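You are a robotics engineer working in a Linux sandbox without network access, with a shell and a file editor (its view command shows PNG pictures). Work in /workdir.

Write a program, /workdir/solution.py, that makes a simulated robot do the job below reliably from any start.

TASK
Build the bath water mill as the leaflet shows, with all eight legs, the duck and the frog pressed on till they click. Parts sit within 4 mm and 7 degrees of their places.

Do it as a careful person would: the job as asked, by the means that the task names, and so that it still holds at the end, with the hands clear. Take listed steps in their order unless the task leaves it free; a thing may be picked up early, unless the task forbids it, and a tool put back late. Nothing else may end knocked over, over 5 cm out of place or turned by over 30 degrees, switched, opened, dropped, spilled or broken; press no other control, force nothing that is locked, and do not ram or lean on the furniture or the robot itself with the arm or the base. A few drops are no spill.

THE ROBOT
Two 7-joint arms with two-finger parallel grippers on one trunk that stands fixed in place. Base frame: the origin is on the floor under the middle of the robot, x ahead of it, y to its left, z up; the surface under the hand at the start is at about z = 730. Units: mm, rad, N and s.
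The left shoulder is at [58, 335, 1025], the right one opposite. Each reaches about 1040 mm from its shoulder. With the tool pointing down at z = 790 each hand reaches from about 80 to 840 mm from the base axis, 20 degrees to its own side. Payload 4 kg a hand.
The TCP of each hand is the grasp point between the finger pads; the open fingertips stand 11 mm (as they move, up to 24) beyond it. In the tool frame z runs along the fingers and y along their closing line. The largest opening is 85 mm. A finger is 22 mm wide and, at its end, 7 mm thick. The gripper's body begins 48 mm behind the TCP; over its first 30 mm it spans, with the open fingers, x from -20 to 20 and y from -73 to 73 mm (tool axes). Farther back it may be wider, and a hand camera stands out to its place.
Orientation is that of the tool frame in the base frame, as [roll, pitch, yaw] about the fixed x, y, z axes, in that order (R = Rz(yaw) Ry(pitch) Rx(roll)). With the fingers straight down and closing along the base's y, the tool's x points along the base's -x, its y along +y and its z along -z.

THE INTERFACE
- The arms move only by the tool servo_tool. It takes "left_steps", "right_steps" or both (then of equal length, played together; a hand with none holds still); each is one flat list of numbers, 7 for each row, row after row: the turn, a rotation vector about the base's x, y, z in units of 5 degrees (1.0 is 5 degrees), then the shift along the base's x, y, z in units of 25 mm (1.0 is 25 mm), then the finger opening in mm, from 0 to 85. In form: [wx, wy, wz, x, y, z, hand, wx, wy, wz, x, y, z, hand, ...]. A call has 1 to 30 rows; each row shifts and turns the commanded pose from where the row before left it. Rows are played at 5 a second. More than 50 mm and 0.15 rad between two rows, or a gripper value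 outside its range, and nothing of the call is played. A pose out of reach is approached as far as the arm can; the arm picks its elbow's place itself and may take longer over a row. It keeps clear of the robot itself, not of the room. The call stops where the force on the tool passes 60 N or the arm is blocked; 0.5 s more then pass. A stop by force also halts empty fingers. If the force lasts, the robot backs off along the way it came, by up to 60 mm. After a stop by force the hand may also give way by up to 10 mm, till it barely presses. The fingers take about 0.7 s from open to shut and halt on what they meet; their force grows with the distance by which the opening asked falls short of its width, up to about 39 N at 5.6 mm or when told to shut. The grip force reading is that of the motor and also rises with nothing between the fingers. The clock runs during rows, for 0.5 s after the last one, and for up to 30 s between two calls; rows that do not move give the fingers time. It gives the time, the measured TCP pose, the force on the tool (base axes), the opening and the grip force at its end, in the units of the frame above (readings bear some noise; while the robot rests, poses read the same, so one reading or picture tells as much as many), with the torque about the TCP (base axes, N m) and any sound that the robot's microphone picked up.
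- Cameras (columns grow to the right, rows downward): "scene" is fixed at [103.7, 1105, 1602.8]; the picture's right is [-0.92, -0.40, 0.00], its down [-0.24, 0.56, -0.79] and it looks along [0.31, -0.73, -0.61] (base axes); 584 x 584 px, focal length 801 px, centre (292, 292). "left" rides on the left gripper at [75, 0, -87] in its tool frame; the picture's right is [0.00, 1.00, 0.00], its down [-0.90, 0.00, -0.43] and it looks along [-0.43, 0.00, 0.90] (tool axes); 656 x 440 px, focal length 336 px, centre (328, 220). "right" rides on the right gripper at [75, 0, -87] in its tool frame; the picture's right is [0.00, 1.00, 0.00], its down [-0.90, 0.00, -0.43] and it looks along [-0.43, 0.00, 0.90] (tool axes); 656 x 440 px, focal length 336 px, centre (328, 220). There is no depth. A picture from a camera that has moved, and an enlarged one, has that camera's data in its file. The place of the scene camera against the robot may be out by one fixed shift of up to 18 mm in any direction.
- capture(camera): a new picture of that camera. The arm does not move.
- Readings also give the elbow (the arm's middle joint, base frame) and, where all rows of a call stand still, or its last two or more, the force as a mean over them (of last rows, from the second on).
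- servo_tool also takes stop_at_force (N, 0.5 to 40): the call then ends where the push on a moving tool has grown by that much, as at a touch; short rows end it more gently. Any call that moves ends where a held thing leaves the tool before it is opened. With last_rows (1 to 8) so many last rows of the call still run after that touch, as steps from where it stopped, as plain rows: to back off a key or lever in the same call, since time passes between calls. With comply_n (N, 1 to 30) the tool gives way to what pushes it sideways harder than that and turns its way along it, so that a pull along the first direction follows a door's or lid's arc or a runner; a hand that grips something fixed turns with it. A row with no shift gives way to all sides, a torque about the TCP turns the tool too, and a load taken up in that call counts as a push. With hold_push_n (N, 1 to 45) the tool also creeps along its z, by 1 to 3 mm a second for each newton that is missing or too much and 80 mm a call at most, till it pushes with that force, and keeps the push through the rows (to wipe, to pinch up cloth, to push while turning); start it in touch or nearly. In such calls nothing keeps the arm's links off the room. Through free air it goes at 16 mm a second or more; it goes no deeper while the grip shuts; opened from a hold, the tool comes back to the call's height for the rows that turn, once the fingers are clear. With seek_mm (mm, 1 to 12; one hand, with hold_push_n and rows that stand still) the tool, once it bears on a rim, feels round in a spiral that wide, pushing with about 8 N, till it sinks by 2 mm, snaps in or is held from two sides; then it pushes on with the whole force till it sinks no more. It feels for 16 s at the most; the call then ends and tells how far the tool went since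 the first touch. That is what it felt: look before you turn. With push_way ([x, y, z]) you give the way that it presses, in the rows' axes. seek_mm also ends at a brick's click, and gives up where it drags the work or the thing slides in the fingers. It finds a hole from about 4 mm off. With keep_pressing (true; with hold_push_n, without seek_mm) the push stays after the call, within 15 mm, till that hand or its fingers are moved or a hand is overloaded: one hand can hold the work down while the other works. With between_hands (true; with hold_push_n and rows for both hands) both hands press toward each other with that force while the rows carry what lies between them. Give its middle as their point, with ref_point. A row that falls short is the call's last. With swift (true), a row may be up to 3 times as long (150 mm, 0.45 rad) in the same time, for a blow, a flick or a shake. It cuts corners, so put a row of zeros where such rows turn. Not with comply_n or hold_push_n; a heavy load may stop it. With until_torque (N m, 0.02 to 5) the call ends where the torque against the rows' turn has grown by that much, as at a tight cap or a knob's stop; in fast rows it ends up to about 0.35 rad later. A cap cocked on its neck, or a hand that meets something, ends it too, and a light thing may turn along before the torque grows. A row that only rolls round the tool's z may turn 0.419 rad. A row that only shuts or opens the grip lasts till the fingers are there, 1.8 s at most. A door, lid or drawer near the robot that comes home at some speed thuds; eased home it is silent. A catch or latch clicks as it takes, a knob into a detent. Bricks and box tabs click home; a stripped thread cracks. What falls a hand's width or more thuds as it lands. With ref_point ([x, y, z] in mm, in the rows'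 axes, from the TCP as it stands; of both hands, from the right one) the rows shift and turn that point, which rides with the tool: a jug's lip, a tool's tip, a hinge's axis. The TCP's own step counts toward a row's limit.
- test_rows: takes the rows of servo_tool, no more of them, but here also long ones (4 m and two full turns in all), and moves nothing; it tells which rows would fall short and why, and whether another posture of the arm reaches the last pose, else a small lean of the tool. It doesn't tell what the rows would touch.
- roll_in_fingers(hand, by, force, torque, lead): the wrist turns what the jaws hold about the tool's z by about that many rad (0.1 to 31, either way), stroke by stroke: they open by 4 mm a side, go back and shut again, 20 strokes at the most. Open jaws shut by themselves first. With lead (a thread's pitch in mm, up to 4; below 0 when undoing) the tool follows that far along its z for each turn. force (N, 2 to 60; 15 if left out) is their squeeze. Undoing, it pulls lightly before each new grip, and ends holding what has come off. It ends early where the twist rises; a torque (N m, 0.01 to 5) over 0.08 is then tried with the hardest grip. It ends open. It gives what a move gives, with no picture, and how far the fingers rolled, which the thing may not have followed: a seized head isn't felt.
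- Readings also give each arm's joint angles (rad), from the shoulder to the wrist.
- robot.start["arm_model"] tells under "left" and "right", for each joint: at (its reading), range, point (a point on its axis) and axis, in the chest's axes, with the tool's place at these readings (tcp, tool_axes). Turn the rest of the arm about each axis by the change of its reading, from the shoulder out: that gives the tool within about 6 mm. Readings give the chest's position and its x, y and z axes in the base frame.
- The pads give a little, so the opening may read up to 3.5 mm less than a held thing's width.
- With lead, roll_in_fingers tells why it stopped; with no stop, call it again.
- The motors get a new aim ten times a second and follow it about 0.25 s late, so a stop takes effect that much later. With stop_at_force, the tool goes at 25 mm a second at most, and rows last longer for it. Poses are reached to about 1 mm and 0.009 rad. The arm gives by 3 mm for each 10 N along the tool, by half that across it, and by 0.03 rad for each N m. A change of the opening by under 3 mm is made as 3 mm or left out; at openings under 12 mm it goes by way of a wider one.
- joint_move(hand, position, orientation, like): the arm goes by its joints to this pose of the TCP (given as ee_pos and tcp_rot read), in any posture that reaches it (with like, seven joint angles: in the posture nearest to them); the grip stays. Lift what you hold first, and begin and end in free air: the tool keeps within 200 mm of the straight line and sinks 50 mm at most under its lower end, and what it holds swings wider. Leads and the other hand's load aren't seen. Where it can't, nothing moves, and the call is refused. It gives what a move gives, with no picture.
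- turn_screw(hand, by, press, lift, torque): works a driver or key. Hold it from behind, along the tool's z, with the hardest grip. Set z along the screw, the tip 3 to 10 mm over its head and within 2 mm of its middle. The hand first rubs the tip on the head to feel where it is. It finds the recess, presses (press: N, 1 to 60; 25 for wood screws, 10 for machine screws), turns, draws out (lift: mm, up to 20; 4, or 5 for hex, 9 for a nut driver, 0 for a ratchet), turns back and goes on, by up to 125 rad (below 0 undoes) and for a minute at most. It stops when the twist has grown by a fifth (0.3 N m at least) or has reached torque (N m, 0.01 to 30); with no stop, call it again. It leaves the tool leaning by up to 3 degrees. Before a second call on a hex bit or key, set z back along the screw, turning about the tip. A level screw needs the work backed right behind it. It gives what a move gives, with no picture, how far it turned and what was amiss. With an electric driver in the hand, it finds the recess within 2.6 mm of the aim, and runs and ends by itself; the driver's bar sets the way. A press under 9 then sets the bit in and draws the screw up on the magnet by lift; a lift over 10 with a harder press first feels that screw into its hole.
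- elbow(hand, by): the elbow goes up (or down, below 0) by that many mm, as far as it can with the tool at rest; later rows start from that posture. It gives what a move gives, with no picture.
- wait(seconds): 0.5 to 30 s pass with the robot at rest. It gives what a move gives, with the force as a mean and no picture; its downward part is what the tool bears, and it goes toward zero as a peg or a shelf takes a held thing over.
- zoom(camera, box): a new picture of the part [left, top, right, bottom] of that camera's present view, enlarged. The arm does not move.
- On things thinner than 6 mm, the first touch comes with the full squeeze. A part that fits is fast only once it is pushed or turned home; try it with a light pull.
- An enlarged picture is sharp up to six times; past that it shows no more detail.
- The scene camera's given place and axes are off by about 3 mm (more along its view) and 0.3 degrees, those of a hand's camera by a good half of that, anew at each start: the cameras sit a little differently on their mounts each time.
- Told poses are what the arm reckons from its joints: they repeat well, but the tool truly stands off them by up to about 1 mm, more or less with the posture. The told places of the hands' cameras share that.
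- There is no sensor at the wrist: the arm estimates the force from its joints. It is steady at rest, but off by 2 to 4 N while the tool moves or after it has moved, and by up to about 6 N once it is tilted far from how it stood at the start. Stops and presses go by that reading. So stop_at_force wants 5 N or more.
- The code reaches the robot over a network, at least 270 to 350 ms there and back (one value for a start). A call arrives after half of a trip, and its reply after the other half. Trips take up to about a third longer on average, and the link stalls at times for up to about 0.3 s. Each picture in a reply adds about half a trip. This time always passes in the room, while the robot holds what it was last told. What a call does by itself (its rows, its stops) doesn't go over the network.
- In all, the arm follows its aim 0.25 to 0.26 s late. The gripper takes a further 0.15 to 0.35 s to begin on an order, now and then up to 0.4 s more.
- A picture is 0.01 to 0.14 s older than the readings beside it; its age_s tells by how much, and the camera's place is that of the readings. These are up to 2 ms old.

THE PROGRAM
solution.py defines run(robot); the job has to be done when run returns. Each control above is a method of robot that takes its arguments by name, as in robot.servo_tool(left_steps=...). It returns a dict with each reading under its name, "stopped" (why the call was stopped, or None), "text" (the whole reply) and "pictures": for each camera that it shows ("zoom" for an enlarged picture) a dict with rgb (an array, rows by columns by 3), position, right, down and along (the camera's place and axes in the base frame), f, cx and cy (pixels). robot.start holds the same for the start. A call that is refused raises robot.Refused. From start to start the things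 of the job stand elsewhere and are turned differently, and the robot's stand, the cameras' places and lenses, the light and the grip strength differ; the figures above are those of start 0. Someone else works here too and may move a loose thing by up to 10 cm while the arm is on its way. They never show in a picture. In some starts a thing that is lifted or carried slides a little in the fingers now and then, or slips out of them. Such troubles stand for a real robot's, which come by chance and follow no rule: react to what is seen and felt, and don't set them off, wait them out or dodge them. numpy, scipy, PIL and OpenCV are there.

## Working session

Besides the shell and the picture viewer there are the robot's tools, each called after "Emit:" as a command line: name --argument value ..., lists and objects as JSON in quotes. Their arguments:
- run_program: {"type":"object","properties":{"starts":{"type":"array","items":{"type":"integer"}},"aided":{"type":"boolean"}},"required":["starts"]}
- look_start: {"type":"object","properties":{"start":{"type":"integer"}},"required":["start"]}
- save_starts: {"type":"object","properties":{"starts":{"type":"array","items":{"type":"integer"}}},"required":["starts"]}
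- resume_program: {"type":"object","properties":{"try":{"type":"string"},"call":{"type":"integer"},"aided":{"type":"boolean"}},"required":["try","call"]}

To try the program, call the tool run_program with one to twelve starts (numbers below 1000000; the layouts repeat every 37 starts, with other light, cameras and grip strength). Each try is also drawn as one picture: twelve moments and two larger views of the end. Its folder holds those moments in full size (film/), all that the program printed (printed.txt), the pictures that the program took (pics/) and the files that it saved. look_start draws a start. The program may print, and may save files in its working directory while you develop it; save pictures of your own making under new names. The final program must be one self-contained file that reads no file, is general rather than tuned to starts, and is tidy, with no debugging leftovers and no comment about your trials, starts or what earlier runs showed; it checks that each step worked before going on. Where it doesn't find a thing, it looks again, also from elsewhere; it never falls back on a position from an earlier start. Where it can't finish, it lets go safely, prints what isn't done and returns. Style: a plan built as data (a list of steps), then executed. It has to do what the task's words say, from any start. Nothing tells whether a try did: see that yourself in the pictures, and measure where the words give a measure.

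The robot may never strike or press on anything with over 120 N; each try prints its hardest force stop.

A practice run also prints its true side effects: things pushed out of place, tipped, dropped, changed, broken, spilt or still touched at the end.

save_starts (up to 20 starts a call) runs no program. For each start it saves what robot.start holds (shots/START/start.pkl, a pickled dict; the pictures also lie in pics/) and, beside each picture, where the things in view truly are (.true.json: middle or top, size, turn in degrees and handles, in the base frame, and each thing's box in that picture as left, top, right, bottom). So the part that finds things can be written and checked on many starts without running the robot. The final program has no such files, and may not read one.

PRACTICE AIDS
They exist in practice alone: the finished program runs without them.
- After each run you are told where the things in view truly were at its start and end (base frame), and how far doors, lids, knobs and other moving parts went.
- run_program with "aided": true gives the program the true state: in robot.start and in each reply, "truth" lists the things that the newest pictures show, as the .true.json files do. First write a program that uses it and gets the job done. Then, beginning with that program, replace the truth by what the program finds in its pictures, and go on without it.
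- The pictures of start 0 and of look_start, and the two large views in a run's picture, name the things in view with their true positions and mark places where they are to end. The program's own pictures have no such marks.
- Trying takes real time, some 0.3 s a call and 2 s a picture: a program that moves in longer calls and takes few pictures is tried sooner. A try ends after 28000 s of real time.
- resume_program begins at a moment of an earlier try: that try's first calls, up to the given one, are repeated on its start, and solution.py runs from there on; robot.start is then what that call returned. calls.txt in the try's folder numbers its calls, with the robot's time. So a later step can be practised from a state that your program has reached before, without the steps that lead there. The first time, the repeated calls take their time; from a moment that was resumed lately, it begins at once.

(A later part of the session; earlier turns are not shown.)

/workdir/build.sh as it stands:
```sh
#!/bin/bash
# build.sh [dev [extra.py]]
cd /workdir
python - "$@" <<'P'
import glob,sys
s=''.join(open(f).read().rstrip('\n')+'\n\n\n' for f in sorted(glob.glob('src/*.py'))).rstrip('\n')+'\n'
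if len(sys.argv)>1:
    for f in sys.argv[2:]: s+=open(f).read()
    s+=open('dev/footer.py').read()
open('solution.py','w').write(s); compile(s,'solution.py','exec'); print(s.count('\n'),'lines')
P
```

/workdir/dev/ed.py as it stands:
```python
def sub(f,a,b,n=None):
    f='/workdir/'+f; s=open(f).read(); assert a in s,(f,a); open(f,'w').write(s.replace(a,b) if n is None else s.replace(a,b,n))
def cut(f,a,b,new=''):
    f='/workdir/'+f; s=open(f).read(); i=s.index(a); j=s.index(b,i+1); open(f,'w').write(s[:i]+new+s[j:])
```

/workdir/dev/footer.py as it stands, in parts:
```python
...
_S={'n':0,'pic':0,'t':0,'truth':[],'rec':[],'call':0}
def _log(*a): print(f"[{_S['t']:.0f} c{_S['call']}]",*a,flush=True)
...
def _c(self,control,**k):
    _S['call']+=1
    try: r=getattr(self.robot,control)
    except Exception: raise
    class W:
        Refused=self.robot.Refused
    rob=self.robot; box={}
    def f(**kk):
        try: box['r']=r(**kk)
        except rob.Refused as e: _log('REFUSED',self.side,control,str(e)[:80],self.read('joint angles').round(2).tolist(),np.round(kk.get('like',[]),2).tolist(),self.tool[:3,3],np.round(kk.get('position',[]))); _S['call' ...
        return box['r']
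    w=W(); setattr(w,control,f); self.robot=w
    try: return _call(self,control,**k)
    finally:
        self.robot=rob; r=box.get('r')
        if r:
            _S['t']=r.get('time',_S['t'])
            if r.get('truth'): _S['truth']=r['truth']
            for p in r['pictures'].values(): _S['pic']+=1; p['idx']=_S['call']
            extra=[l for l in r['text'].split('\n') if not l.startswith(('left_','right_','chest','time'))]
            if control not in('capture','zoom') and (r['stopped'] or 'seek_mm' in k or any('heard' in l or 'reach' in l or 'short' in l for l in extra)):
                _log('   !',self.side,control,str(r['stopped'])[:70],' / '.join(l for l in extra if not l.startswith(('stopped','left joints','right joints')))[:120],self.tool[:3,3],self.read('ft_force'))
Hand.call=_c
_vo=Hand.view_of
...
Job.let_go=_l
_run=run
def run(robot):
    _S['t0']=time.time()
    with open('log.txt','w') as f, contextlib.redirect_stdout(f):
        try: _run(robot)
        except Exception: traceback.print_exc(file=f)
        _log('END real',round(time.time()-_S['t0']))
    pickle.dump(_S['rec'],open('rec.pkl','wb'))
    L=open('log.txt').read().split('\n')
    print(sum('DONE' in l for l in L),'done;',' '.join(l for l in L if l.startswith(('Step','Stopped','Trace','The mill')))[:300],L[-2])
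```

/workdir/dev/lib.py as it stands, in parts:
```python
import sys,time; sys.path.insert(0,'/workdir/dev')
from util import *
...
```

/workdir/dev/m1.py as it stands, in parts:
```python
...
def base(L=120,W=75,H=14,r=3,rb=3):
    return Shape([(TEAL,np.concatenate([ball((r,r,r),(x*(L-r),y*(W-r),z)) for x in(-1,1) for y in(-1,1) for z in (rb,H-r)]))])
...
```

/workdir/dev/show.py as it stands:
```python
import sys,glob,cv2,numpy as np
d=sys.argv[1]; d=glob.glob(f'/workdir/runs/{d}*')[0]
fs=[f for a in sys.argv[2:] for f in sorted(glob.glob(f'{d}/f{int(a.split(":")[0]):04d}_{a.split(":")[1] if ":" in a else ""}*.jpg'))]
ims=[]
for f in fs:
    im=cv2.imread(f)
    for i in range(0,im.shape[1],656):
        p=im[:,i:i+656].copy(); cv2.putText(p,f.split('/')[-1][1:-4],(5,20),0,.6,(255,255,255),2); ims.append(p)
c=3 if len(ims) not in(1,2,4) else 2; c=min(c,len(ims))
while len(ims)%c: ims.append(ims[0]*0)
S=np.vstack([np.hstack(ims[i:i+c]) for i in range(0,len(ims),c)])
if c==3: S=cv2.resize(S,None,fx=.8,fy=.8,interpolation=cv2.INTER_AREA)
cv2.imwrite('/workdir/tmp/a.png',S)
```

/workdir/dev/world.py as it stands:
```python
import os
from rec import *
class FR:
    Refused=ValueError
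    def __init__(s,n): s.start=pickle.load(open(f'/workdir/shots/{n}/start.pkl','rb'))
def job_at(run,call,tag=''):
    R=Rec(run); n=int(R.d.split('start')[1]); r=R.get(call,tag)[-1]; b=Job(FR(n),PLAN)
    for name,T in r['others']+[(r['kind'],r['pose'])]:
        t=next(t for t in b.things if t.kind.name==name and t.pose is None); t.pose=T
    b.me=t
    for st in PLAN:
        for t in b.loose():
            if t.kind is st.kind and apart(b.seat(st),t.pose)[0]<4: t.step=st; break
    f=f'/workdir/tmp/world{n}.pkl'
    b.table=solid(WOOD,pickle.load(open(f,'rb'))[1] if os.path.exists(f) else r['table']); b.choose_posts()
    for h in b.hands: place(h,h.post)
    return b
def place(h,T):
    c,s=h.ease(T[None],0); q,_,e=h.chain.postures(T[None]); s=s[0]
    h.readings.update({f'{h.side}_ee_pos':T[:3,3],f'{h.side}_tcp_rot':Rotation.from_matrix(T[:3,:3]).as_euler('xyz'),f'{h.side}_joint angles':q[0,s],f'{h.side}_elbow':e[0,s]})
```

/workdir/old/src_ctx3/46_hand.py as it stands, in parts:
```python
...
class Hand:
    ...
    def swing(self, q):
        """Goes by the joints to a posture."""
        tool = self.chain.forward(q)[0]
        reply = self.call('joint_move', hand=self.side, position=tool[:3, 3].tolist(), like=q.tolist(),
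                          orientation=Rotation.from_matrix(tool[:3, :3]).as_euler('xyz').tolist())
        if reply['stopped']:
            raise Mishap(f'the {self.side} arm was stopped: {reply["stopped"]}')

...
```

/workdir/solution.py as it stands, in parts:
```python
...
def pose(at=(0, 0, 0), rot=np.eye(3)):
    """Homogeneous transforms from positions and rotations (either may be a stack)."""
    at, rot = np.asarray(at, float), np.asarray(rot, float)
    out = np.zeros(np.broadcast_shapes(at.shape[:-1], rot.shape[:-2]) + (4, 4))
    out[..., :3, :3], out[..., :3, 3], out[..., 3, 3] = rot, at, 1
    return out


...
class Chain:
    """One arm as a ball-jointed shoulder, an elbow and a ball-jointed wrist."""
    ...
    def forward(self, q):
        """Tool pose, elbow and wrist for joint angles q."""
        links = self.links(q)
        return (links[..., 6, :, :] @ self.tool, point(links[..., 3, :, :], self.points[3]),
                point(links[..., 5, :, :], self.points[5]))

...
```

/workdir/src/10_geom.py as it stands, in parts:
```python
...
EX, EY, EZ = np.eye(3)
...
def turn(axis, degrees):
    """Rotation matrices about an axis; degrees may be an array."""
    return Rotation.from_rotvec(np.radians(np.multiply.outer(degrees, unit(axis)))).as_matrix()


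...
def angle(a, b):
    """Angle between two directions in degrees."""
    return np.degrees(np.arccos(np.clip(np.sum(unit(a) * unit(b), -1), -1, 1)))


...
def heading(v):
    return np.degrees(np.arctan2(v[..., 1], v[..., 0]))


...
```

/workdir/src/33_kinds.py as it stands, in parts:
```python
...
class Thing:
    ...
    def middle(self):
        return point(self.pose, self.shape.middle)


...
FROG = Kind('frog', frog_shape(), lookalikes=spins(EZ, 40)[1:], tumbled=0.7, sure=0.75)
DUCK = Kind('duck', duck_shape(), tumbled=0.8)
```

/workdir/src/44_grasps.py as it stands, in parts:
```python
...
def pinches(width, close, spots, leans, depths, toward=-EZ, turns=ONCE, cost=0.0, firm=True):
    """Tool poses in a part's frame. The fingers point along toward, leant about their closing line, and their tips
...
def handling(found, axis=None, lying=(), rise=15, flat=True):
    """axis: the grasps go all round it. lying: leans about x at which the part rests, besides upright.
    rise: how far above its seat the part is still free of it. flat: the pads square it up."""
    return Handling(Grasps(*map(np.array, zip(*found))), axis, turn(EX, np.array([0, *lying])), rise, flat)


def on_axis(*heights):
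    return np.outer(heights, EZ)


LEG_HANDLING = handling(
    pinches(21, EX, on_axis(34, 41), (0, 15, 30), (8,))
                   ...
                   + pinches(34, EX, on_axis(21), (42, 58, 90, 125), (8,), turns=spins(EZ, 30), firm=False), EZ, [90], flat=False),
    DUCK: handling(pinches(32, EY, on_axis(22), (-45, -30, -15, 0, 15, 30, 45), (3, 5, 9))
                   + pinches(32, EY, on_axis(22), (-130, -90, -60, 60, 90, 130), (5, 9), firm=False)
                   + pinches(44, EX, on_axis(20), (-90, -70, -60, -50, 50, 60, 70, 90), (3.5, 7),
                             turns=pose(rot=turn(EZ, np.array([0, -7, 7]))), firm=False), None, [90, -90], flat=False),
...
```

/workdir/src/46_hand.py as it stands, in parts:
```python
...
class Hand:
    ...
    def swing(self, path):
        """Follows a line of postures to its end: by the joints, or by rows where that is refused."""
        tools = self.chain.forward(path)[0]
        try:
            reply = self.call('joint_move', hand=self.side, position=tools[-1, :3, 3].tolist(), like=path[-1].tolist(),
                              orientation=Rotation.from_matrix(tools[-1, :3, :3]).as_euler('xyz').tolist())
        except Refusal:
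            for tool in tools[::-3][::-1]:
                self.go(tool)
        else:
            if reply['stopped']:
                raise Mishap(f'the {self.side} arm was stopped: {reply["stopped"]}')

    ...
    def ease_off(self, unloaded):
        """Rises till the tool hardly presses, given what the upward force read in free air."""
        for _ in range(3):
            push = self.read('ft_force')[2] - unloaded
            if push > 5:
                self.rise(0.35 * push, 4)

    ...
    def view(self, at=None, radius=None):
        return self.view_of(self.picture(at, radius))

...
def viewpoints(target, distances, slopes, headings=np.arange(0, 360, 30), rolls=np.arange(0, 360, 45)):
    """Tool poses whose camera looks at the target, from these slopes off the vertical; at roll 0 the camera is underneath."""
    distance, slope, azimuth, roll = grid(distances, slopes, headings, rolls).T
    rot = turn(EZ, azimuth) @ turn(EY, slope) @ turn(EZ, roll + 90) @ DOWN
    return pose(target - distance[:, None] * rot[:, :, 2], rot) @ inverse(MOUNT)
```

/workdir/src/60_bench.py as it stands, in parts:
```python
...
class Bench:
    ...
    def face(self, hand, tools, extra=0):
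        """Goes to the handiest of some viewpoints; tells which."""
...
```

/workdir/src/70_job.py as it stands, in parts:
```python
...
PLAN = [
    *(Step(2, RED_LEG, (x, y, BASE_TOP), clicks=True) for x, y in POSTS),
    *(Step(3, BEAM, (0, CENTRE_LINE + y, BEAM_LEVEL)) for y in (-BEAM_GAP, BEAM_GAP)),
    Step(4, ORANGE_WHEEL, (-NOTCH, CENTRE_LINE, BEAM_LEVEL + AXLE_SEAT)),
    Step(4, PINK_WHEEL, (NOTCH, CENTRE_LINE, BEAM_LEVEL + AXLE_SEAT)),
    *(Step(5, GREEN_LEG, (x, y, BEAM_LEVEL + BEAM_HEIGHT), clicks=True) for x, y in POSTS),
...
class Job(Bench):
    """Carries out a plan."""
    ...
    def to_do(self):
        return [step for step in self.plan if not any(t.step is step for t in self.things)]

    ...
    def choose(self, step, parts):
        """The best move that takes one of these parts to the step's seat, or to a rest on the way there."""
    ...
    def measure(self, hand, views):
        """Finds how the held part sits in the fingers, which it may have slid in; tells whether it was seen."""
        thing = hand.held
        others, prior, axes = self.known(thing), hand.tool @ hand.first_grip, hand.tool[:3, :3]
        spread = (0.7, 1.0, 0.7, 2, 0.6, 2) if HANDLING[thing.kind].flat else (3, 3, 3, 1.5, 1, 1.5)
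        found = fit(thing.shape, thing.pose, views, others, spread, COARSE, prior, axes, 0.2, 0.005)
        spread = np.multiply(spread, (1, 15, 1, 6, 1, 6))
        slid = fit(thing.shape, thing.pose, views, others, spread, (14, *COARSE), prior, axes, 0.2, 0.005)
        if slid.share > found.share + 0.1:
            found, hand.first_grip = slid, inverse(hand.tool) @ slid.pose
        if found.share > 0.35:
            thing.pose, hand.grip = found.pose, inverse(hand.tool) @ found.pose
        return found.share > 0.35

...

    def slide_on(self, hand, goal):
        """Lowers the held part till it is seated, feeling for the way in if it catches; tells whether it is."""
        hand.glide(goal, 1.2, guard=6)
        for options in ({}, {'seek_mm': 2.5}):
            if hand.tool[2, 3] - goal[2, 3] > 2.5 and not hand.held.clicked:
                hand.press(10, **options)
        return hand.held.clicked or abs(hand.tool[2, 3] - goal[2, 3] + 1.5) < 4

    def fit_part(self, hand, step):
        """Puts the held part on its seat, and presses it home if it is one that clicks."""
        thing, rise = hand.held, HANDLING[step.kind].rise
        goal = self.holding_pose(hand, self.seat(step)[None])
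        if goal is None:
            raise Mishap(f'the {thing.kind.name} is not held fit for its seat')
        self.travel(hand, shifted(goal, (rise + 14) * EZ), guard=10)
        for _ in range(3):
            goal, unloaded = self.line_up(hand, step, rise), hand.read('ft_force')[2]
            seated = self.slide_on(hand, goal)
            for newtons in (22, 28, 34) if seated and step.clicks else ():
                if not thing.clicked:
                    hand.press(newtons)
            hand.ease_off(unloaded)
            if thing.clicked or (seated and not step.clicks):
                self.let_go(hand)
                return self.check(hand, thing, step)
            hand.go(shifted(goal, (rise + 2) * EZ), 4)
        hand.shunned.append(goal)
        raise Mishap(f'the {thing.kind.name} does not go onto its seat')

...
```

```bash
cd /workdir; grep -nE "DONE frog|duck" runs/013_start0/log.txt | sed -E 's/ +/ /g' | cut -c1-200 | head -5; grep STOCK runs/013_start0/log.txt | sed -n '1p;$p' | grep -oE "(duc|bas|whe|fro|hop):[^]]*\]" | tr '\n' ' '; for s in 0 2 4 5 6 7 8 9; do echo == $s; grep -E "DOUBT|BOOKED|REFUSED|via|SLID|DONE (frog|duck)|seek_mm" runs/013_start$s/log.txt | sed -E 's/ +/ /g; s/ cpu.*//; s/true.*//' | cut -c1-150; done
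```

```text
303:[1427 c789] DONE frog local [-49.7 -52.8 15.4] err [1.4 1.6] todo 1 cpu 87 real 825
304:[1448 c798] inspect-refine duck 0.75/361 mv=[-0.2 -0. -0.1] turn=2 z=[0.65, -0.72, -0.26] 
305:Step 8: no way to take a duck.
307:[1563 c843] inspect-refine duck 0.74/361 mv=[-0.2 -0.1 0. ] turn=1 z=[0.64, -0.72, -0.26] 
308:Step 8: no way to take a duck.
bas:[594, 101, 745] whe:[613, -206, 743] hop:[434, -86, 750] hop:[432, -198, 750] duc:[448, -317, 747] fro:[567, -376, 747] bas:[594, 100, 744] whe:[613, -206, 743] hop:[549, 59, 886] hop:[656, 104, 886] duc:[448, -317, 747] fro:[620, 167, 766] == 0
[742 c411] REFUSED right joint_move it found no way there; nothing moved [1.2, 1.39, -0.48, 0.64, 1.54, 0.7, -1.42] [0.57, 1.02, -0.61, 0.9, 1.15, 1.2
[1427 c789] DONE frog local [-49.7 -52.8 15.4] err [1.4 1.6] todo 1
== 2
[222 c109] REFUSED left joint_move it found no way there; nothing moved [-1.1, 0.42, -1.06, 2.43, 2.67, 0.0, 1.16] [-0.94, 0.83, -1.18, 2.03, 0.85, 0.
[230 c115] REFUSED left joint_move it found no way there; nothing moved [-0.33, 0.48, -0.2, 2.05, 2.54, -0.48, 0.29] [-0.64, 0.98, -0.88, 1.63, 0.15, 
[237 c121] REFUSED left joint_move it found no way there; nothing moved [-0.16, 0.76, -0.02, 1.66, 2.39, -0.92, -0.43] [-0.35, 1.12, -0.59, 1.23, -0.5
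[839 c485] press 10 {'seek_mm': 2.5} clicked=False at [666.9 104.7 863.4] F [ 1.9 1.3 -1.1]
[1339 c778] DONE frog local [-50. -52.1 15.7] err [0.8 2.9] todo 1
[1384 c802] via
[1474 c855] DONE duck local [ -0.1 19.7 165.3] err [1.6 0.5] todo 0
== 4
[226 c107] press 10 {'seek_mm': 2.5} clicked=False at [590.5 -44.8 789.5] F [-0.7 0.4 3. ]
[881 c459] press 10 {'seek_mm': 2.5} clicked=False at [615.6 17.6 861. ] F [-2.1 0.8 -1.5]
[1065 c553] press 10 {'seek_mm': 2.5} clicked=False at [431.6 41. 862.8] F [-0.3 -5.6 5.7]
[1492 c798] REFUSED left joint_move it found no way there; nothing moved [0.72, 1.17, -0.55, 0.63, 0.96, 1.23, 1.93] [0.28, 0.93, -0.67, 0.88, 0.49, 1
[1552 c830] DONE frog local [-50. -52.2 16.2] err [0.4 2.6] todo 1
[1588 c850] REFUSED left joint_move it found no way there; nothing moved [0.82, 1.16, -0.83, 1.13, 1.36, 0.83, -1.09] [0.79, 1.23, -0.56, 0.96, 1.58, 
[1710 c925] DONE duck local [ -0.9 20.1 165.3] err [1.7 0.9] todo 0
== 5
[202 c93] measureSLID 0.76/37 mv=[ 1.1 -0.9 0.6] rot=[-1.1 -0.5 -0.3] 
[271 c132] measureSLID 0.77/111 mv=[ 0.6 -1.1 -0.8] rot=[ 4.1 2.7 -1.3] 
[286 c138] measureSLID 0.74/147 mv=[1.9 1.2 3.3] rot=[ 3. -3.2 -0.2] 
[292 c144] measureSLID 0.84/161 mv=[-0.3 -0.6 1. ] rot=[-0.9 0.7 0.1] 
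[346 c174] via
[780 c441] BOOKED pink wheel
[826 c466] REFUSED left joint_move it found no way there; nothing moved [-1.09, 0.68, -0.35, 2.21, -0.9, 0.52, -0.62] [-0.28, 0.94, -0.66, 1.47, -0.5,
[1463 c830] DONE frog local [-49.5 -52.3 15.5] err [1.1 3.7] todo 1
[1538 c880] DONE duck local [ -0.8 19.6 165.7] err [2.1 1.4] todo 0
== 6
[316 c159] press 10 {'seek_mm': 2.5} clicked=False at [556.8 74.4 777.8] F [ 1.9 -2.4 1.3]
[1280 c669] press 10 {'seek_mm': 2.5} clicked=False at [540. -97.9 846.7] F [0.6 2.5 0.3]
[1592 c856] DONE frog local [-50.3 -52.4 16.1] err [0.6 2.4] todo 1
[1896 c995] DONE duck local [ 0.3 20.1 165.4] err [1.6 0.5] todo 0
== 7
[1224 c665] measureSLID 0.83/110 mv=[ 0.9 -1.1 -1.4] rot=[ 4.8 2.3 -0.3] 
[1239 c671] measureSLID 0.73/187 mv=[-2. 1. 2.4] rot=[0.9 4.4 0. ] 
[1629 c909] DONE frog local [-48.4 -51.7 15.6] err [1.8 1.2] todo 1
[1692 c948] DONE duck local [ 0.3 20.1 165.2] err [1.4 0.6] todo 0
== 8
[222 c111] press 10 {'seek_mm': 2.5} clicked=False at [730.5 25. 794.3] F [-1.4 -0.5 1. ]
[613 c333] measureSLID 0.80/112 mv=[ 1.4 4.1 -12.5] rot=[ 7.9 -0.8 0.3] 
[825 c452] BOOKED pink wheel
[865 c473] REFUSED left joint_move it found no way there; nothing moved [-0.1, 0.35, -0.03, 2.29, 2.15, -0.29, 1.58] [-0.2, 0.74, -0.86, 1.83, 1.46, 0
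[886 c490] REFUSED left joint_move it found no way there; nothing moved [1.0, 0.75, 1.02, 1.87, 2.09, -0.43, -0.74] [0.43, 0.92, -0.67, 1.38, 1.84, 1.
[908 c507] via
[1374 c787] BOOKED hopper
[1461 c832] DONE frog local [-50.3 -52.3 16.4] err [0.4 2.2] todo 1
[1617 c920] DONE duck local [ 0.8 18.7 165.9] err [2.5 0.4] todo 1
[1627 c926] BOOKED hopper
== 9
[165 c64] press 10 {'seek_mm': 2.5} clicked=False at [566.4 164. 787.4] F [-3.3 -2.8 0.2]
[256 c114] press 10 {'seek_mm': 2.5} clicked=False at [550.1 -15.3 785.4] F [-1.8 -1.5 2.7]
[622 c287] measureSLID 0.66/165 mv=[-1.6 -3.4 -7.4] rot=[-3.2 -0.4 1.1] 
[1391 c684] BOOKED orange wheel
[1423 c703] measureSLID 0.71/114 mv=[-0.2 0.1 -7.1] rot=[-6.4 -2.2 -0. ] 
[2021 c992] press 10 {'seek_mm': 2.5} clicked=True at [464.8 135.2 781.5] F [-1.8 0.9 1.7]
[2030 c1000] DONE frog local [-50.3 -52.5 15.8] err [0.9 2.6] todo 1
[2069 c1021] REFUSED right joint_move it found no way there; nothing moved [-0.62, 0.61, -0.38, 2.31, -1.04, 0.44, -0.62] [-0.05, 0.95, -0.66, 1.85, -
[2209 c1102] DONE duck local [ 0. 20.9 165.8] err [2.1 1.7] todo 0
```

```bash
cd /workdir; grep -h -B1 -A0 REFUSED runs/013_start*/log.txt | grep -v '^--' | sed -E 's/ +/ /g; s/joint_move it found no way there; nothing moved//; s/, /,/g; s/mv=.*//' | cut -c1-190; python dev/show.py 013_start0 798
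```

```text
[742 c410] measure 0.72/95 
[742 c411] REFUSED right  [1.2,1.39,-0.48,0.64,1.54,0.7,-1.42] [0.57,1.02,-0.61,0.9,1.15,1.2,1.71] [413.1 514.3 806.1] [686. 91. 928.]
[220 c107] measure 0.55/110 
[222 c109] REFUSED left  [-1.1,0.42,-1.06,2.43,2.67,0.0,1.16] [-0.94,0.83,-1.18,2.03,0.85,0.58,2.08] [441.8 304.7 901.1] [505. 302. 862.]
[230 c115] REFUSED left  [-0.33,0.48,-0.2,2.05,2.54,-0.48,0.29] [-0.64,0.98,-0.88,1.63,0.15,0.75,1.99] [505. 302.1 862.2] [567. 229. 837.]
[237 c121] REFUSED left  [-0.16,0.76,-0.02,1.66,2.39,-0.92,-0.43] [-0.35,1.12,-0.59,1.23,-0.55,0.92,1.9] [566.6 228.5 837.1] [680. 121. 856.]
[1488 c796] measure 0.61/182 
[1492 c798] REFUSED left  [0.72,1.17,-0.55,0.63,0.96,1.23,1.93] [0.28,0.93,-0.67,0.88,0.49,1.27,0.02] [ 651.5 -180. 875.6] [639. -28. 948.]
[1588 c849] measure 0.83/145 
[1588 c850] REFUSED left  [0.82,1.16,-0.83,1.13,1.36,0.83,-1.09] [0.79,1.23,-0.56,0.96,1.58,1.18,1.26] [ 416.5 -358.2 818.1] [ 650. -185. 830.]
[826 c465] measure 0.67/76 
[826 c466] REFUSED left  [-1.09,0.68,-0.35,2.21,-0.9,0.52,-0.62] [-0.28,0.94,-0.66,1.47,-0.5,1.05,1.99] [406.1 444.1 808.4] [522. 46. 923.]
[862 c471] measure 0.72/85 
[865 c473] REFUSED left  [-0.1,0.35,-0.03,2.29,2.15,-0.29,1.58] [-0.2,0.74,-0.86,1.83,1.46,0.81,0.32] [459.8 282.3 861.5] [629. 204. 888.]
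[886 c490] REFUSED left  [1.0,0.75,1.02,1.87,2.09,-0.43,-0.74] [0.43,0.92,-0.67,1.38,1.84,1.3,-2.03] [629.3 204. 886.6] [ 727. 15. 1003.]
[2069 c1020] measure 0.58/113 
[2069 c1021] REFUSED right  [-0.62,0.61,-0.38,2.31,-1.04,0.44,-0.62] [-0.05,0.95,-0.66,1.85,-0.48,0.68,2.16] [ 408.9 -271.9 818.9] [343. 25. 823.]
```

View /workdir/tmp/a.png

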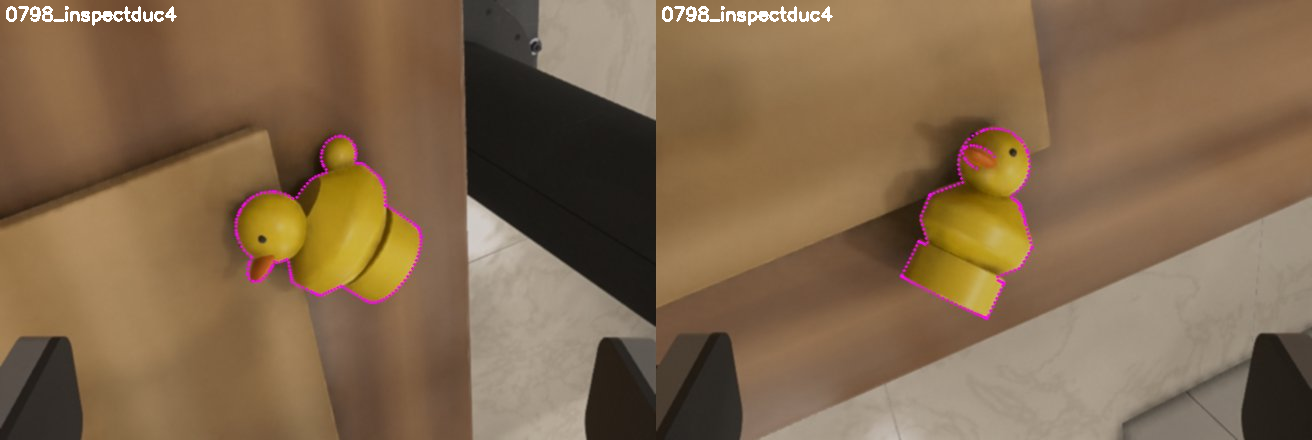

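```bash
cd /workdir; f(){ n=$(grep -nE "$2" runs/013_start$1/log.txt | sed -n "${5:-1}p" | cut -d: -f1); sed -n "$((n-$3)),$((n+$4))p" runs/013_start$1/log.txt | grep -v " watch" | sed -E 's/^\[[0-9]+ c([0-9]+)\] */\1 /; s/true\[[^]]*\] //; s/\[ +/[/g; s/ +/ /g; s/\. / /g; s/\.\]/]/g; s/stopped in row ([0-9]+) \([a-z]+ hand\): the force on the tool changed by[^[]*/touch row \1 /; s/^([0-9]+ STOCK).*/\1/' | cut -c1-150; echo; }; f 8 "fell short" 9 4; f 6 "leg slipped" 4 4; f 6 "duck slipped" 6 5; f 7 "leg slipped" 4 3;  f 7 "leg slipped" 4 3 2; f 9 "not held fit" 5 6; f 4 seek_mm 5 3; f 4 seek_mm 5 3 2; f 9 seek_mm 5 3; f 6 seek_mm 5 3;  f 6 seek_mm 5 3 2
```

```text
458 inspect-refine green leg 0.94/222 mv=[-2.6 0.4 -0.6] turn=6 z=[-0.84, 0.55, 0.0] d=[0.3 -0.8 -1.2] tilt=90 yaw=57.0
458 MOVE green leg: left green leg at [466.3 278.2 739.8] z0.0 cost 2.7 w21 gap 10.0 tilt 25 lean 65 rest None
462 confirm 0.96/119 mv=[0.3 0.1 0.1] rot=[0.5 0.5 0 ] d=[0.7 -0.7 -1.1] tilt=90 yaw=57.0
468 shut 20.8 F [-0.1 0.7 -1.6]
471 measure 0.72/85 mv=[-0 -0.6 0.1] rot=[-0.3 -0.4 0.1] d=[0.1 -0.6 -0.5] tilt=90 yaw=57.0
473 REFUSED left joint_move it found no way there; nothing moved [-0.1, 0.35, -0.03, 2.29, 2.15, -0.29, 1.58] [-0.2, 0.74, -0.86, 1.83, 1.46, 0.81, 0.
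490 REFUSED left joint_move it found no way there; nothing moved [1.0, 0.75, 1.02, 1.87, 2.09, -0.43, -0.74] [0.43, 0.92, -0.67, 1.38, 1.84, 1.3, -2.0
505 ! left servo_tool None left hand out of reach, approached as far as the arm can: row 1 (row 1: joint 7 at its end (1 is at the shoulder); short [7
506 ! left servo_tool None left hand out of reach, approached as far as the arm can: row 1 (row 1: joint 7 at its end (1 is at the shoulder); short [7
Step 5: the left hand fell short.
507 via
514 measure 0.68/90 mv=[0.7 -1 -0.7] rot=[-0.1 0.2 -0.2] d=[-0.6 -0.5 -0.8] tilt=90 yaw=-60.0
516 let go at [497.3 3.9 760.2] F [-1.9 -0.4 3.3] part [-124.1 -205.3 11.1]
528 inspect-refine green leg 0.97/242 mv=[-0.3 1.3 0.1] turn=7 z=[0.87, 0.5, 0.01] d=[0.5 -0.2 -1.3] tilt=90 yaw=-60.0

582 MOVE green leg: left green leg at [471.5 356.8 747.9] z-0.0 cost 3.5 w21 gap 7.0 tilt 25 lean 65 rest None
585 confirm 0.96/118 mv=[0 0.1 -0.1] rot=[0.1 -0.1 0.1] d=[0.5 -0.1 -1.2] tilt=90 yaw=-26.0
591 shut 20.8 F [-1 -0.1 -1.1]
593 ! left servo_tool stopped in row 3 (left hand): the held thing left the tool; the comman [468.2 350.3 818 ] [-1.2 1.7 -1.7]
Step 5: the green leg slipped out.
633 STOCK
639 inspect-refine green leg 0.97/246 mv=[0.1 -0.5 -0.4] turn=3 z=[0.45, 0.89, 0.01] d=[0.1 -0.8 -0.4] tilt=90 yaw=-27.0
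639 MOVE green leg: left green leg at [470.1 353.2 747.6] z0.0 cost 2.9 w21 gap 7.0 tilt 35 lean 55 rest None

862 MOVE duck: right duck at [378.4 -420 747.1] z0.1 cost 6.2 w44 gap 10.0 tilt 32 lean 50 rest ([620.0, -230.0, 738.0], 1.0)
865 confirm 0.77/134 mv=[-0.8 0.4 -0.1] rot=[-0.2 0.4 0.2] 
871 shut 41.9 F [-1.1 -0.4 1.5]
874 measure 0.40/80 mv=[0.4 0.5 0.6] rot=[-1 -0.7 1.1] d=[1.8 -0.7 0.9] tilt=83 yaw=-146.0
875 ! right joint_move stopped (right hand): the held thing left the tool; the commanded pose [473.9 -335.7 810.4] [1.5 0.4 -2.3]
Step 8: the right arm was stopped: stopped (right hand): the held thing left the tool; the commanded pose is now the measured one.
Step 8: the duck slipped out.
917 STOCK
923 inspect-refine duck 0.89/332 mv=[-0.8 0.1 -0.1] turn=1 z=[0.99, 0.05, 0.12] 
923 MOVE duck: right duck at [482.4 -307.6 755.1] z0.1 cost 8.3 w44 gap 10.0 tilt 27 lean 60 rest ([620.0, 240.0, 738.0], 1.0)
926 confirm 0.76/159 mv=[0 -0.4 -0 ] rot=[0.3 -0.3 -0.1] 
932 shut 41.9 F [-1 0.2 -1.7]

476 MOVE green leg: left green leg at [516.8 190 747.6] z0.0 cost 2.3 w21 gap 10.0 tilt 25 lean 65 rest None
480 confirm 0.95/124 mv=[0.1 -0.4 -0.1] rot=[0.4 0.6 0.2] d=[-0.1 0.7 -0.5] tilt=90 yaw=64.0
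486 shut 20.9 F [0.7 0.6 1.5]
488 ! left servo_tool stopped in row 3 (left hand): the held thing left the tool; the comman [509.6 193.2 818.6] [0.6 -0.1 -0.8]
Step 5: the green leg slipped out.
529 STOCK
535 inspect-refine green leg 0.98/244 mv=[0.8 0.3 0.9] turn=5 z=[-0.9, 0.44, -0.0] d=[-0.6 0.2 -1.1] tilt=90 yaw=64.0
535 MOVE green leg: left green leg at [517.4 190.2 747.9] z-0.0 cost 2.3 w21 gap 10.0 tilt 25 lean 65 rest None

595 shut 60.9 F [0.3 0.4 -0.5]
598 measure 0.88/126 mv=[0 -0.6 -1 ] rot=[0.1 0 0.2] d=[-0.2 0 -2.2] tilt=91 yaw=84.0
599 ! left joint_move stopped (left hand): the held thing left the tool; the commanded pose [514.2 226.9 802.1] [-0.3 0.2 -1.4]
Step 5: the left arm was stopped: stopped (left hand): the held thing left the tool; the commanded pose is now the measured one.
Step 5: the green leg slipped out.
641 STOCK
647 inspect-refine green leg 0.97/235 mv=[0.3 -0.4 -1.2] turn=1 z=[-0.42, 0.91, 0.02] d=[-0.7 0.6 -1.7] tilt=90 yaw=25.0
647 MOVE green leg: left green leg at [504.3 252.6 747.3] z0.0 cost 2.8 w21 gap 10.0 tilt 44 lean 45 rest None

690 MOVE green leg: left green leg at [380.3 262.5 747.8] z0.0 cost 3.3 w21 gap 10.0 tilt 24 lean 65 rest None
694 confirm 0.96/126 mv=[0.5 -0.1 -0.1] rot=[-0.5 -0.4 0.4] d=[-0.1 -0.6 -1.3] tilt=90 yaw=20.0
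700 shut 20.8 F [-0.9 -0.2 -0.3]
703 measure 0.52/102 mv=[-0 -0.8 -4.7] rot=[0.1 0 0.4] d=[0.2 -1.3 -0.8] tilt=97 yaw=51.0
703 measureSLID 0.71/114 mv=[-0.2 0.1 -7.1] rot=[-6.4 -2.2 -0 ] d=[0 -0.4 -3.2] tilt=97 yaw=51.0
Step 5: the green leg is not held fit for its seat.
708 measure 0.80/94 mv=[0.9 -0.9 0.5] rot=[-0 0.2 0 ] d=[1.5 -0.7 -3 ] tilt=91 yaw=-80.0
710 let go at [337 53.6 763.4] F [-0.9 -1.5 2.8] part [46 -206.5 8.9]
727 inspect-refine green leg 0.96/249 mv=[0.1 -2.5 2.1] turn=7 z=[1.0, 0.0, -0.0] d=[0.8 1.3 -1 ] tilt=90 yaw=-90.0
727 MOVE green leg: right green leg at [340.8 47.3 740 ] z-0.0 cost 2.0 w21 gap 10.0 tilt 35 lean 55 rest None
735 confirm 0.95/127 mv=[-0.6 -0.7 0 ] rot=[0 0.6 -0.1] d=[0.2 0.7 -1 ] tilt=90 yaw=-90.0

104 measure 0.61/109 mv=[0.1 0.1 -0.7] rot=[-0.2 0.1 0 ] d=[-0.4 -1 -0.7] tilt=1 yaw=-100.0
105 ! left servo_tool touch row 12 [593 -45 796.6] [1.1 2.6 2.5]
106 press 10 {} clicked=False at [593 -45.3 796.6] F [-1.1 3.9 9.3]
107 ! left servo_tool stopped in row 9 (left hand): it sank and bears again, or is held from the left tool went since the first touch: [-2.5, 0.5, -7.
107 press 10 {'seek_mm': 2.5} clicked=False at [590.5 -44.8 789.5] F [-0.7 0.4 3 ]
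108 ! left servo_tool None heard: snap [591 -44.9 787.7] [-6.6 5.4 20.9]
108 press 22 {} clicked=True at [591 -44.9 787.7] F [-6.6 5.4 20.9]
111 let go at [591.1 -44.8 787.9] F [0.7 1.4 4.5] part [-94.1 56 15.5]

456 measure 0.56/133 mv=[0.3 0.4 -0.7] rot=[-0.5 -0.3 -0 ] d=[1 -0.2 0 ] tilt=1 yaw=-88.0
457 ! right servo_tool touch row 11 [617.5 18.4 868.1] [-1.7 0.2 -2.3]
458 press 10 {} clicked=False at [617.7 18.4 867.9] F [-4.6 -2.5 10.1]
459 ! right servo_tool stopped in row 9 (right hand): it sank and bears again, or is held fro the right tool went since the first touch: [-2.0, -0.6, 
459 press 10 {'seek_mm': 2.5} clicked=False at [615.6 17.6 861 ] F [-2.1 0.8 -1.5]
460 ! right servo_tool None heard: snap [616.1 17.8 859.4] [-7.1 -4.2 22 ]
460 press 22 {} clicked=True at [616.1 17.8 859.4] F [-7.1 -4.2 22 ]
463 let go at [616.4 18.2 859.7] F [-1.7 1 -0.7] part [-95.1 -16.5 89.9]

61 measure 0.52/153 mv=[-0.6 -0.1 -0.3] rot=[0.2 -0 -0 ] d=[1.9 1.3 -1.5] tilt=0 yaw=-172.0
62 ! right servo_tool touch row 11 [567.4 165.8 795.3] [-3.9 -2.2 2 ]
63 press 10 {} clicked=False at [567.3 166.3 795.2] F [-6.1 -5.3 9.4]
64 ! right servo_tool stopped in row 9 (right hand): it sank and bears again, or is held fro the right tool went since the first touch: [-0.8, -2.3, -
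64 press 10 {'seek_mm': 2.5} clicked=False at [566.4 164 787.4] F [-3.3 -2.8 0.2]
65 ! right servo_tool None heard: snap [567 164.3 785.1] [-11.6 -9.9 22.1]
65 press 22 {} clicked=True at [567 164.3 785.1] F [-11.6 -9.9 22.1]
68 let go at [567.2 164.5 785.4] F [-4.6 -2.3 3 ] part [-94.8 56.2 14.3]

156 measure 0.72/125 mv=[0.2 -0.2 -0.2] rot=[0.1 0.1 -0 ] d=[0.2 0.3 -1.2] tilt=0 yaw=-146.0
157 ! left servo_tool touch row 10 [557.2 74.2 784.6] [1.3 -2.3 1.8]
158 press 10 {} clicked=False at [557.1 74.1 784.4] F [-0.3 -0.9 9.9]
159 ! left servo_tool stopped in row 9 (left hand): it sank and bears again, or is held from the left tool went since the first touch: [-0.4, 0.4, -6.
159 press 10 {'seek_mm': 2.5} clicked=False at [556.8 74.4 777.8] F [1.9 -2.4 1.3]
160 ! left servo_tool None heard: snap [556.5 74.4 775.8] [-3.2 0.4 20.7]
160 press 22 {} clicked=True at [556.5 74.4 775.8] F [-3.2 0.4 20.7]
162 let go at [556.6 74.5 775.9] F [1.9 -1.9 4.2] part [-95.8 -15.5 15.2]

666 measure 0.77/168 mv=[0 0.6 0.5] rot=[-0.2 -0.2 0 ] d=[0.8 -0.6 -1.1] tilt=1 yaw=177.0
667 ! left servo_tool touch row 10 [539.8 -98.4 854 ] [1.4 1.7 -0.1]
668 press 10 {} clicked=False at [540.1 -98.6 854.1] F [0.8 3.3 9.2]
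669 ! left servo_tool stopped in row 9 (left hand): it sank and bears again, or is held from the left tool went since the first touch: [-0.2, 0.9, -7.
669 press 10 {'seek_mm': 2.5} clicked=False at [540 -97.9 846.7] F [0.6 2.5 0.3]
670 ! left servo_tool None heard: snap [539.9 -98.4 844.9] [-5.3 7.4 22 ]
670 press 22 {} clicked=True at [539.9 -98.4 844.9] F [-5.3 7.4 22 ]
673 let go at [540.4 -98.5 845.6] F [1.3 1.4 2.7] part [95.7 -14.5 91 ]
```

```bash
cd /workdir; sed -n '464,470p' runs/013_start5/calls.txt; ./build.sh >/dev/null; cat >> solution.py <<'E'

def run(robot):
    np.set_printoptions(suppress=True,precision=2)
    rd=dict(robot.start); print([k for k in rd if 'arm' in k or k=='pictures'])
    import pickle
    ch=Chain(rd['arm_model']['left'],pose(rd['chest position'],np.array(rd['chest axes']).T))
    q0=np.array(rd['left_joint angles']); q1=np.array([-0.28,0.94,-0.66,1.47,-0.5,1.05,1.99]); print(q0,rd['left_ee_pos'])
    def go(q,name,like=True):
        T=ch.forward(q)[0]
        try:
            r=robot.joint_move(hand='left',position=T[:3,3].tolist(),orientation=Rotation.from_matrix(T[:3,:3]).as_euler('xyz').tolist(),**({'like':q.tolist()} if like else {}))
            print(name,'ok',np.array(r['left_joint angles'])-q,r['time']); return True
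        except robot.Refused as e: print(name,'REFUSED',str(e)[:30]); return False
    print(ch.forward(np.linspace(q0,q1,7))[0][:,:3,3].round().tolist())
    a=q1.copy(); a[6]=q0[6]; b=q0.copy(); b[6]=q1[6]
    for name,q in (('same',q1),('half',(q0+q1)/2),('no roll',a),('only roll',b),('0.8',.2*q0+.8*q1),('same again',q1)):
        if go(q,name): go(q0,'  back')
    if go(q1,'no like',False): go(q0,'  back')
    go((q0+q1)/2,'half'); go(q1,'rest')
E
```

```text
464 825.5 s servo_tool
465 825.8 s capture
466 827.8 s servo_tool
467 829.3 s servo_tool
468 830.7 s servo_tool
469 832.3 s servo_tool
470 833.8 s servo_tool
```

Emit:
resume_program --try "013_start5" --call 465

```text
start 5: the program ran to its end; ended at 910 s after 14 calls; force stops 0; side effects: wm high1 is still touched; picture: runs/014_start5/film.png
truly, at the start (base frame, mm): water mill base middle [451.0, -32.0, 744.0], turned -146.0 degrees; yellow notched beam middle [510.0, 270.0, 755.0], turned -90.0 degrees; yellow notched beam middle [552.0, 223.0, 755.0], turned 87.0 degrees; orange paddle wheel middle [494.0, -235.0, 774.0], turned -89.0 degrees; pink paddle wheel middle [496.0, -342.0, 774.0], turned -89.0 degrees; white mill deck middle [601.0, -315.0, 764.0], turned -89.0 degrees; blue mill hopper middle [371.0, -230.0, 766.0], turned -89.0 degrees; blue mill hopper middle [332.0, -314.0, 764.0], turned 146.0 degrees; red mill leg middle [565.0, 361.0, 748.0], turned 32.0 degrees; green mill leg middle [454.0, 417.0, 742.0], turned 138.0 degrees; red mill leg middle [371.0, 295.0, 748.0], turned 26.0 degrees; green mill leg middle [413.0, 435.0, 740.0], turned 40.0 degrees; red mill leg middle [359.0, 215.0, 748.0], turned 98.0 degrees; green mill leg middle [434.0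, 284.0, 748.0], turned 45.0 degrees; red mill leg middle [362.0, 154.0, 748.0], turned 26.0 degrees; green mill leg middle [308.0, 146.0, 740.0], turned 117.0 degrees
truly, at the end (base frame, mm): water mill base middle [450.0, -32.0, 744.0], turned -147.0 degrees; yellow notched beam middle [481.0, -78.0, 814.0], turned 33.0 degrees; yellow notched beam middle [442.0, -18.0, 814.0], turned -147.0 degrees; orange paddle wheel middle [497.0, -24.0, 812.0], turned -147.0 degrees; pink paddle wheel middle [426.0, -70.0, 812.0], turned 33.0 degrees; white mill deck middle [601.0, -315.0, 764.0], turned -89.0 degrees; blue mill hopper middle [371.0, -230.0, 766.0], turned -89.0 degrees; blue mill hopper middle [332.0, -314.0, 764.0], turned 146.0 degrees; red mill leg middle [402.0, -130.0, 777.0], turned 52.0 degrees; green mill leg middle [455.0, 416.0, 742.0], turned 136.0 degrees; red mill leg middle [521.0, 34.0, 777.0], turned 53.0 degrees; green mill leg middle [517.0, 30.0, 909.0], turned -118.0 degrees; red mill leg middle [561.0, -26.0, 777.0], turned 54.0 degrees; green mill leg middle [434.0, 284.0, 748.0], turned 45.0 degrees; red mill leg middle [362.0, -70.0, 777.0], turned 158.0 degrees; green mill leg middle [561.0, -27.0, 851.0], turned -67.0 degrees
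['pictures', 'arm_model']
[-1.09  0.68 -0.35  2.21 -0.9   0.52 -0.62] [406.1, 444.0, 808.4]
[[406.0, 444.0, 809.0], [460.0, 393.0, 825.0], [501.0, 330.0, 843.0], [527.0, 260.0, 863.0], [538.0, 187.0, 883.0], [536.0, 115.0, 902.0], [522.0, 46.0, 921.0]]
same REFUSED it found no way there; nothing
half ok [-0.01  0.01 -0.02  0.    0.01 -0.01 -0.01] 831.4
  back ok [ 0.02 -0.01  0.03  0.   -0.02  0.01  0.02] 836.4
no roll ok [ 0.01 -0.01  0.01  0.   -0.01  0.    0.01] 839.6
  back ok [ 0.01 -0.    0.01 -0.   -0.01  0.01  0.01] 842.7
only roll ok [-0.03  0.01 -0.04  0.    0.03 -0.02 -0.02] 852.2
  back ok [ 0.02 -0.01  0.02  0.   -0.02  0.01  0.02] 861.6
0.8 ok [-0.02  0.01 -0.03 -0.    0.03 -0.01 -0.02] 870.6
  back ok [ 0.02 -0.01  0.02 -0.   -0.01  0.01  0.02] 879.6
same again REFUSED it found no way there; nothing
no like ok [-0.23  0.44 -0.83 -0.01  0.99 -0.02 -0.76] 890.2
  back ok [ 0.03 -0.01  0.03 -0.   -0.01  0.03  0.01] 900.4
half ok [-0. -0. -0.  0.  0. -0. -0.] 905.4
rest ok [-0.01  0.01 -0.03  0.    0.03 -0.01 -0.02] 910.2
```

```bash
cd /workdir; python - <<'E'
import sys; sys.path.insert(0,'/workdir/dev')
from ed import *
sub('src/46_hand.py','''by the joints, or by rows where that is refused."""
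        tools = self.chain.forward(path)[0]
''','''by the joints, in shorter pieces if that is refused, at last by rows."""
        tool = self.chain.forward(path[-1])[0]
''')
sub('src/46_hand.py',"tools[-1, :3, 3]","tool[:3, 3]")
sub('src/46_hand.py',"tools[-1, :3, :3]","tool[:3, :3]")
sub('src/46_hand.py','''            for tool in tools[::-3][::-1]:
                self.go(tool)
''','''            if len(path) < 4:
                return self.go(tool)
            for half in np.array_split(path, 2):
                self.swing(half)
''')
cut('src/44_grasps.py',"    DUCK: handling(","}\n",'''    DUCK: handling(pinches(32, EY, on_axis(22), (-45, -30, -15, 0, 15, 30, 45), (3, 5, 9))
                   + [grasp for spin in range(0, 360, 15) for grasp in duck_pinches(spin)], None, [90, -90], flat=False),
''')
sub('src/44_grasps.py',"LEG_HANDLING = handling(",'''def duck_pinches(spin):
    """Grasps across the oval body of a duck that has toppled."""
    close = turn(EZ, spin) @ EX
    return pinches(2 * round(np.linalg.norm(close * (21.6, 16.2, 0))), close, on_axis(21), (50, 60, 72, 90, 125), (3.5, 7), firm=False)


LEG_HANDLING = handling(''')
sub('src/70_job.py',"    def slide_on(self, hand, goal):","    def slide_on(self, hand, goal, seek):")
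sub('src/70_job.py',"{'seek_mm': 2.5}","{'seek_mm': seek}")
sub('src/70_job.py',"        for _ in range(3):\n            goal, unloaded","        for seek in (2.5, 3.5, 4.5):\n            goal, unloaded")
sub('src/70_job.py',"self.slide_on(hand, goal)","self.slide_on(hand, goal, seek)")
E
cat > dev/w3.py <<'E'
from world import *
for run,call in (('013_start0',798),('012_start2',946),('012_start2',976)):
    b=job_at(run,call); t=b.me; st=PLAN[-1]; print(t.pose[2].round(2))
    for k in range(5):
        t0=time.time(); m=b.choose(st,[t])
        if not m: print('none'); break
        T=t.pose@m.grasp
        print(m.hand.side,round(m.cost,1),m.width,m.gap,'tilt',angle(T[:3,2],-EZ).round(),'lean',angle(m.grasp[:3,2],-EZ).round(),None if m.rest is None else (m.rest[:3,3],m.rest[2,2].round()),round(time.time()-t0,1))
        if m.rest is None: break
        t.pose=m.rest
E
python dev/w3.py
```

```text
[  0.49   0.83  -0.26 752.93]
right 9.3 40 10.0 tilt 45.0 lean 60.0 (array([580.09, 279.85, 738.31]), np.float64(1.0)) 2.1
left 2.6 32 10.0 tilt 0.0 lean 0.0 None 0.2
[ -0.12   0.99   0.1  751.36]
right 8.4 44 10.0 tilt 25.0 lean 60.0 (array([540.  , 269.82, 738.29]), np.float64(1.0)) 1.8
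left 2.6 32 10.0 tilt 0.0 lean 0.0 None 0.2
[ -0.13   0.99   0.1  751.56]
right 7.9 44 10.0 tilt 35.0 lean 50.0 (array([540.  , 269.82, 738.29]), np.float64(1.0)) 1.8
left 2.6 32 10.0 tilt 0.0 lean 0.0 None 0.2
```

```bash
cd /workdir; python - <<'E'
import sys; sys.path.insert(0,'/workdir/dev')
from ed import *
sub('dev/footer.py',"            if r.get('truth'): _S['truth']=r['truth']\n","""            if r.get('truth'):
                _S['truth']=r['truth']
                for t in r['truth']:
                    for nm in('frog','duck','base'):
                        if nm in t['name']: _S[nm]=(_S['call'],t)
""")
sub('dev/footer.py',"_run=run\n","""_wd=Job.withdraw
def _w(s):
    if not s.to_do() and _S['truth']:
        c0=_S['call']; out=[]
        for kind in (DUCK,FROG):
            t=next(t for t in s.things if t.kind is kind)
            for k in range(2):
                if _S.get(kind.name,(0,))[0]>c0: break
                with contextlib.suppress(Mishap):
                    h=s.hands[int(t.middle[1]<0)]; a=heading(-s.base.pose[:3,1])
                    s.face(h,viewpoints(t.middle+(-s.base.pose[:3,1]*30 if kind is FROG else 0),(150,190),(20,40,55),a+np.array([-90,-45,0,45,90]) if k else a+np.array([-90,90,180]))); h.view(); h.view(t.middle,30)
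            if _S.get(kind.name,(0,))[0]>c0:
                tr=_S[kind.name][1]; out.append(f"{kind.name} yaw err {(tr['yaw']-_S['base'][1]['yaw']+180)%360-180} z {tr['centre'][2]}")
        _log('TRUTH',' '.join(out))
    _wd(s)
Job.withdraw=_w
_run=run
""")
sub('dev/footer.py',"[:300],L[-2])","[:300],*[l.split('TRUTH')[1] for l in L if 'TRUTH' in l],L[-2])")
E
./build.sh dev; rm -rf runs/00[1-8]_* runs/010* runs/011* runs/014*; ls runs | head -3
```

```text
1913 lines
009_start0
009_start1
009_start2
```

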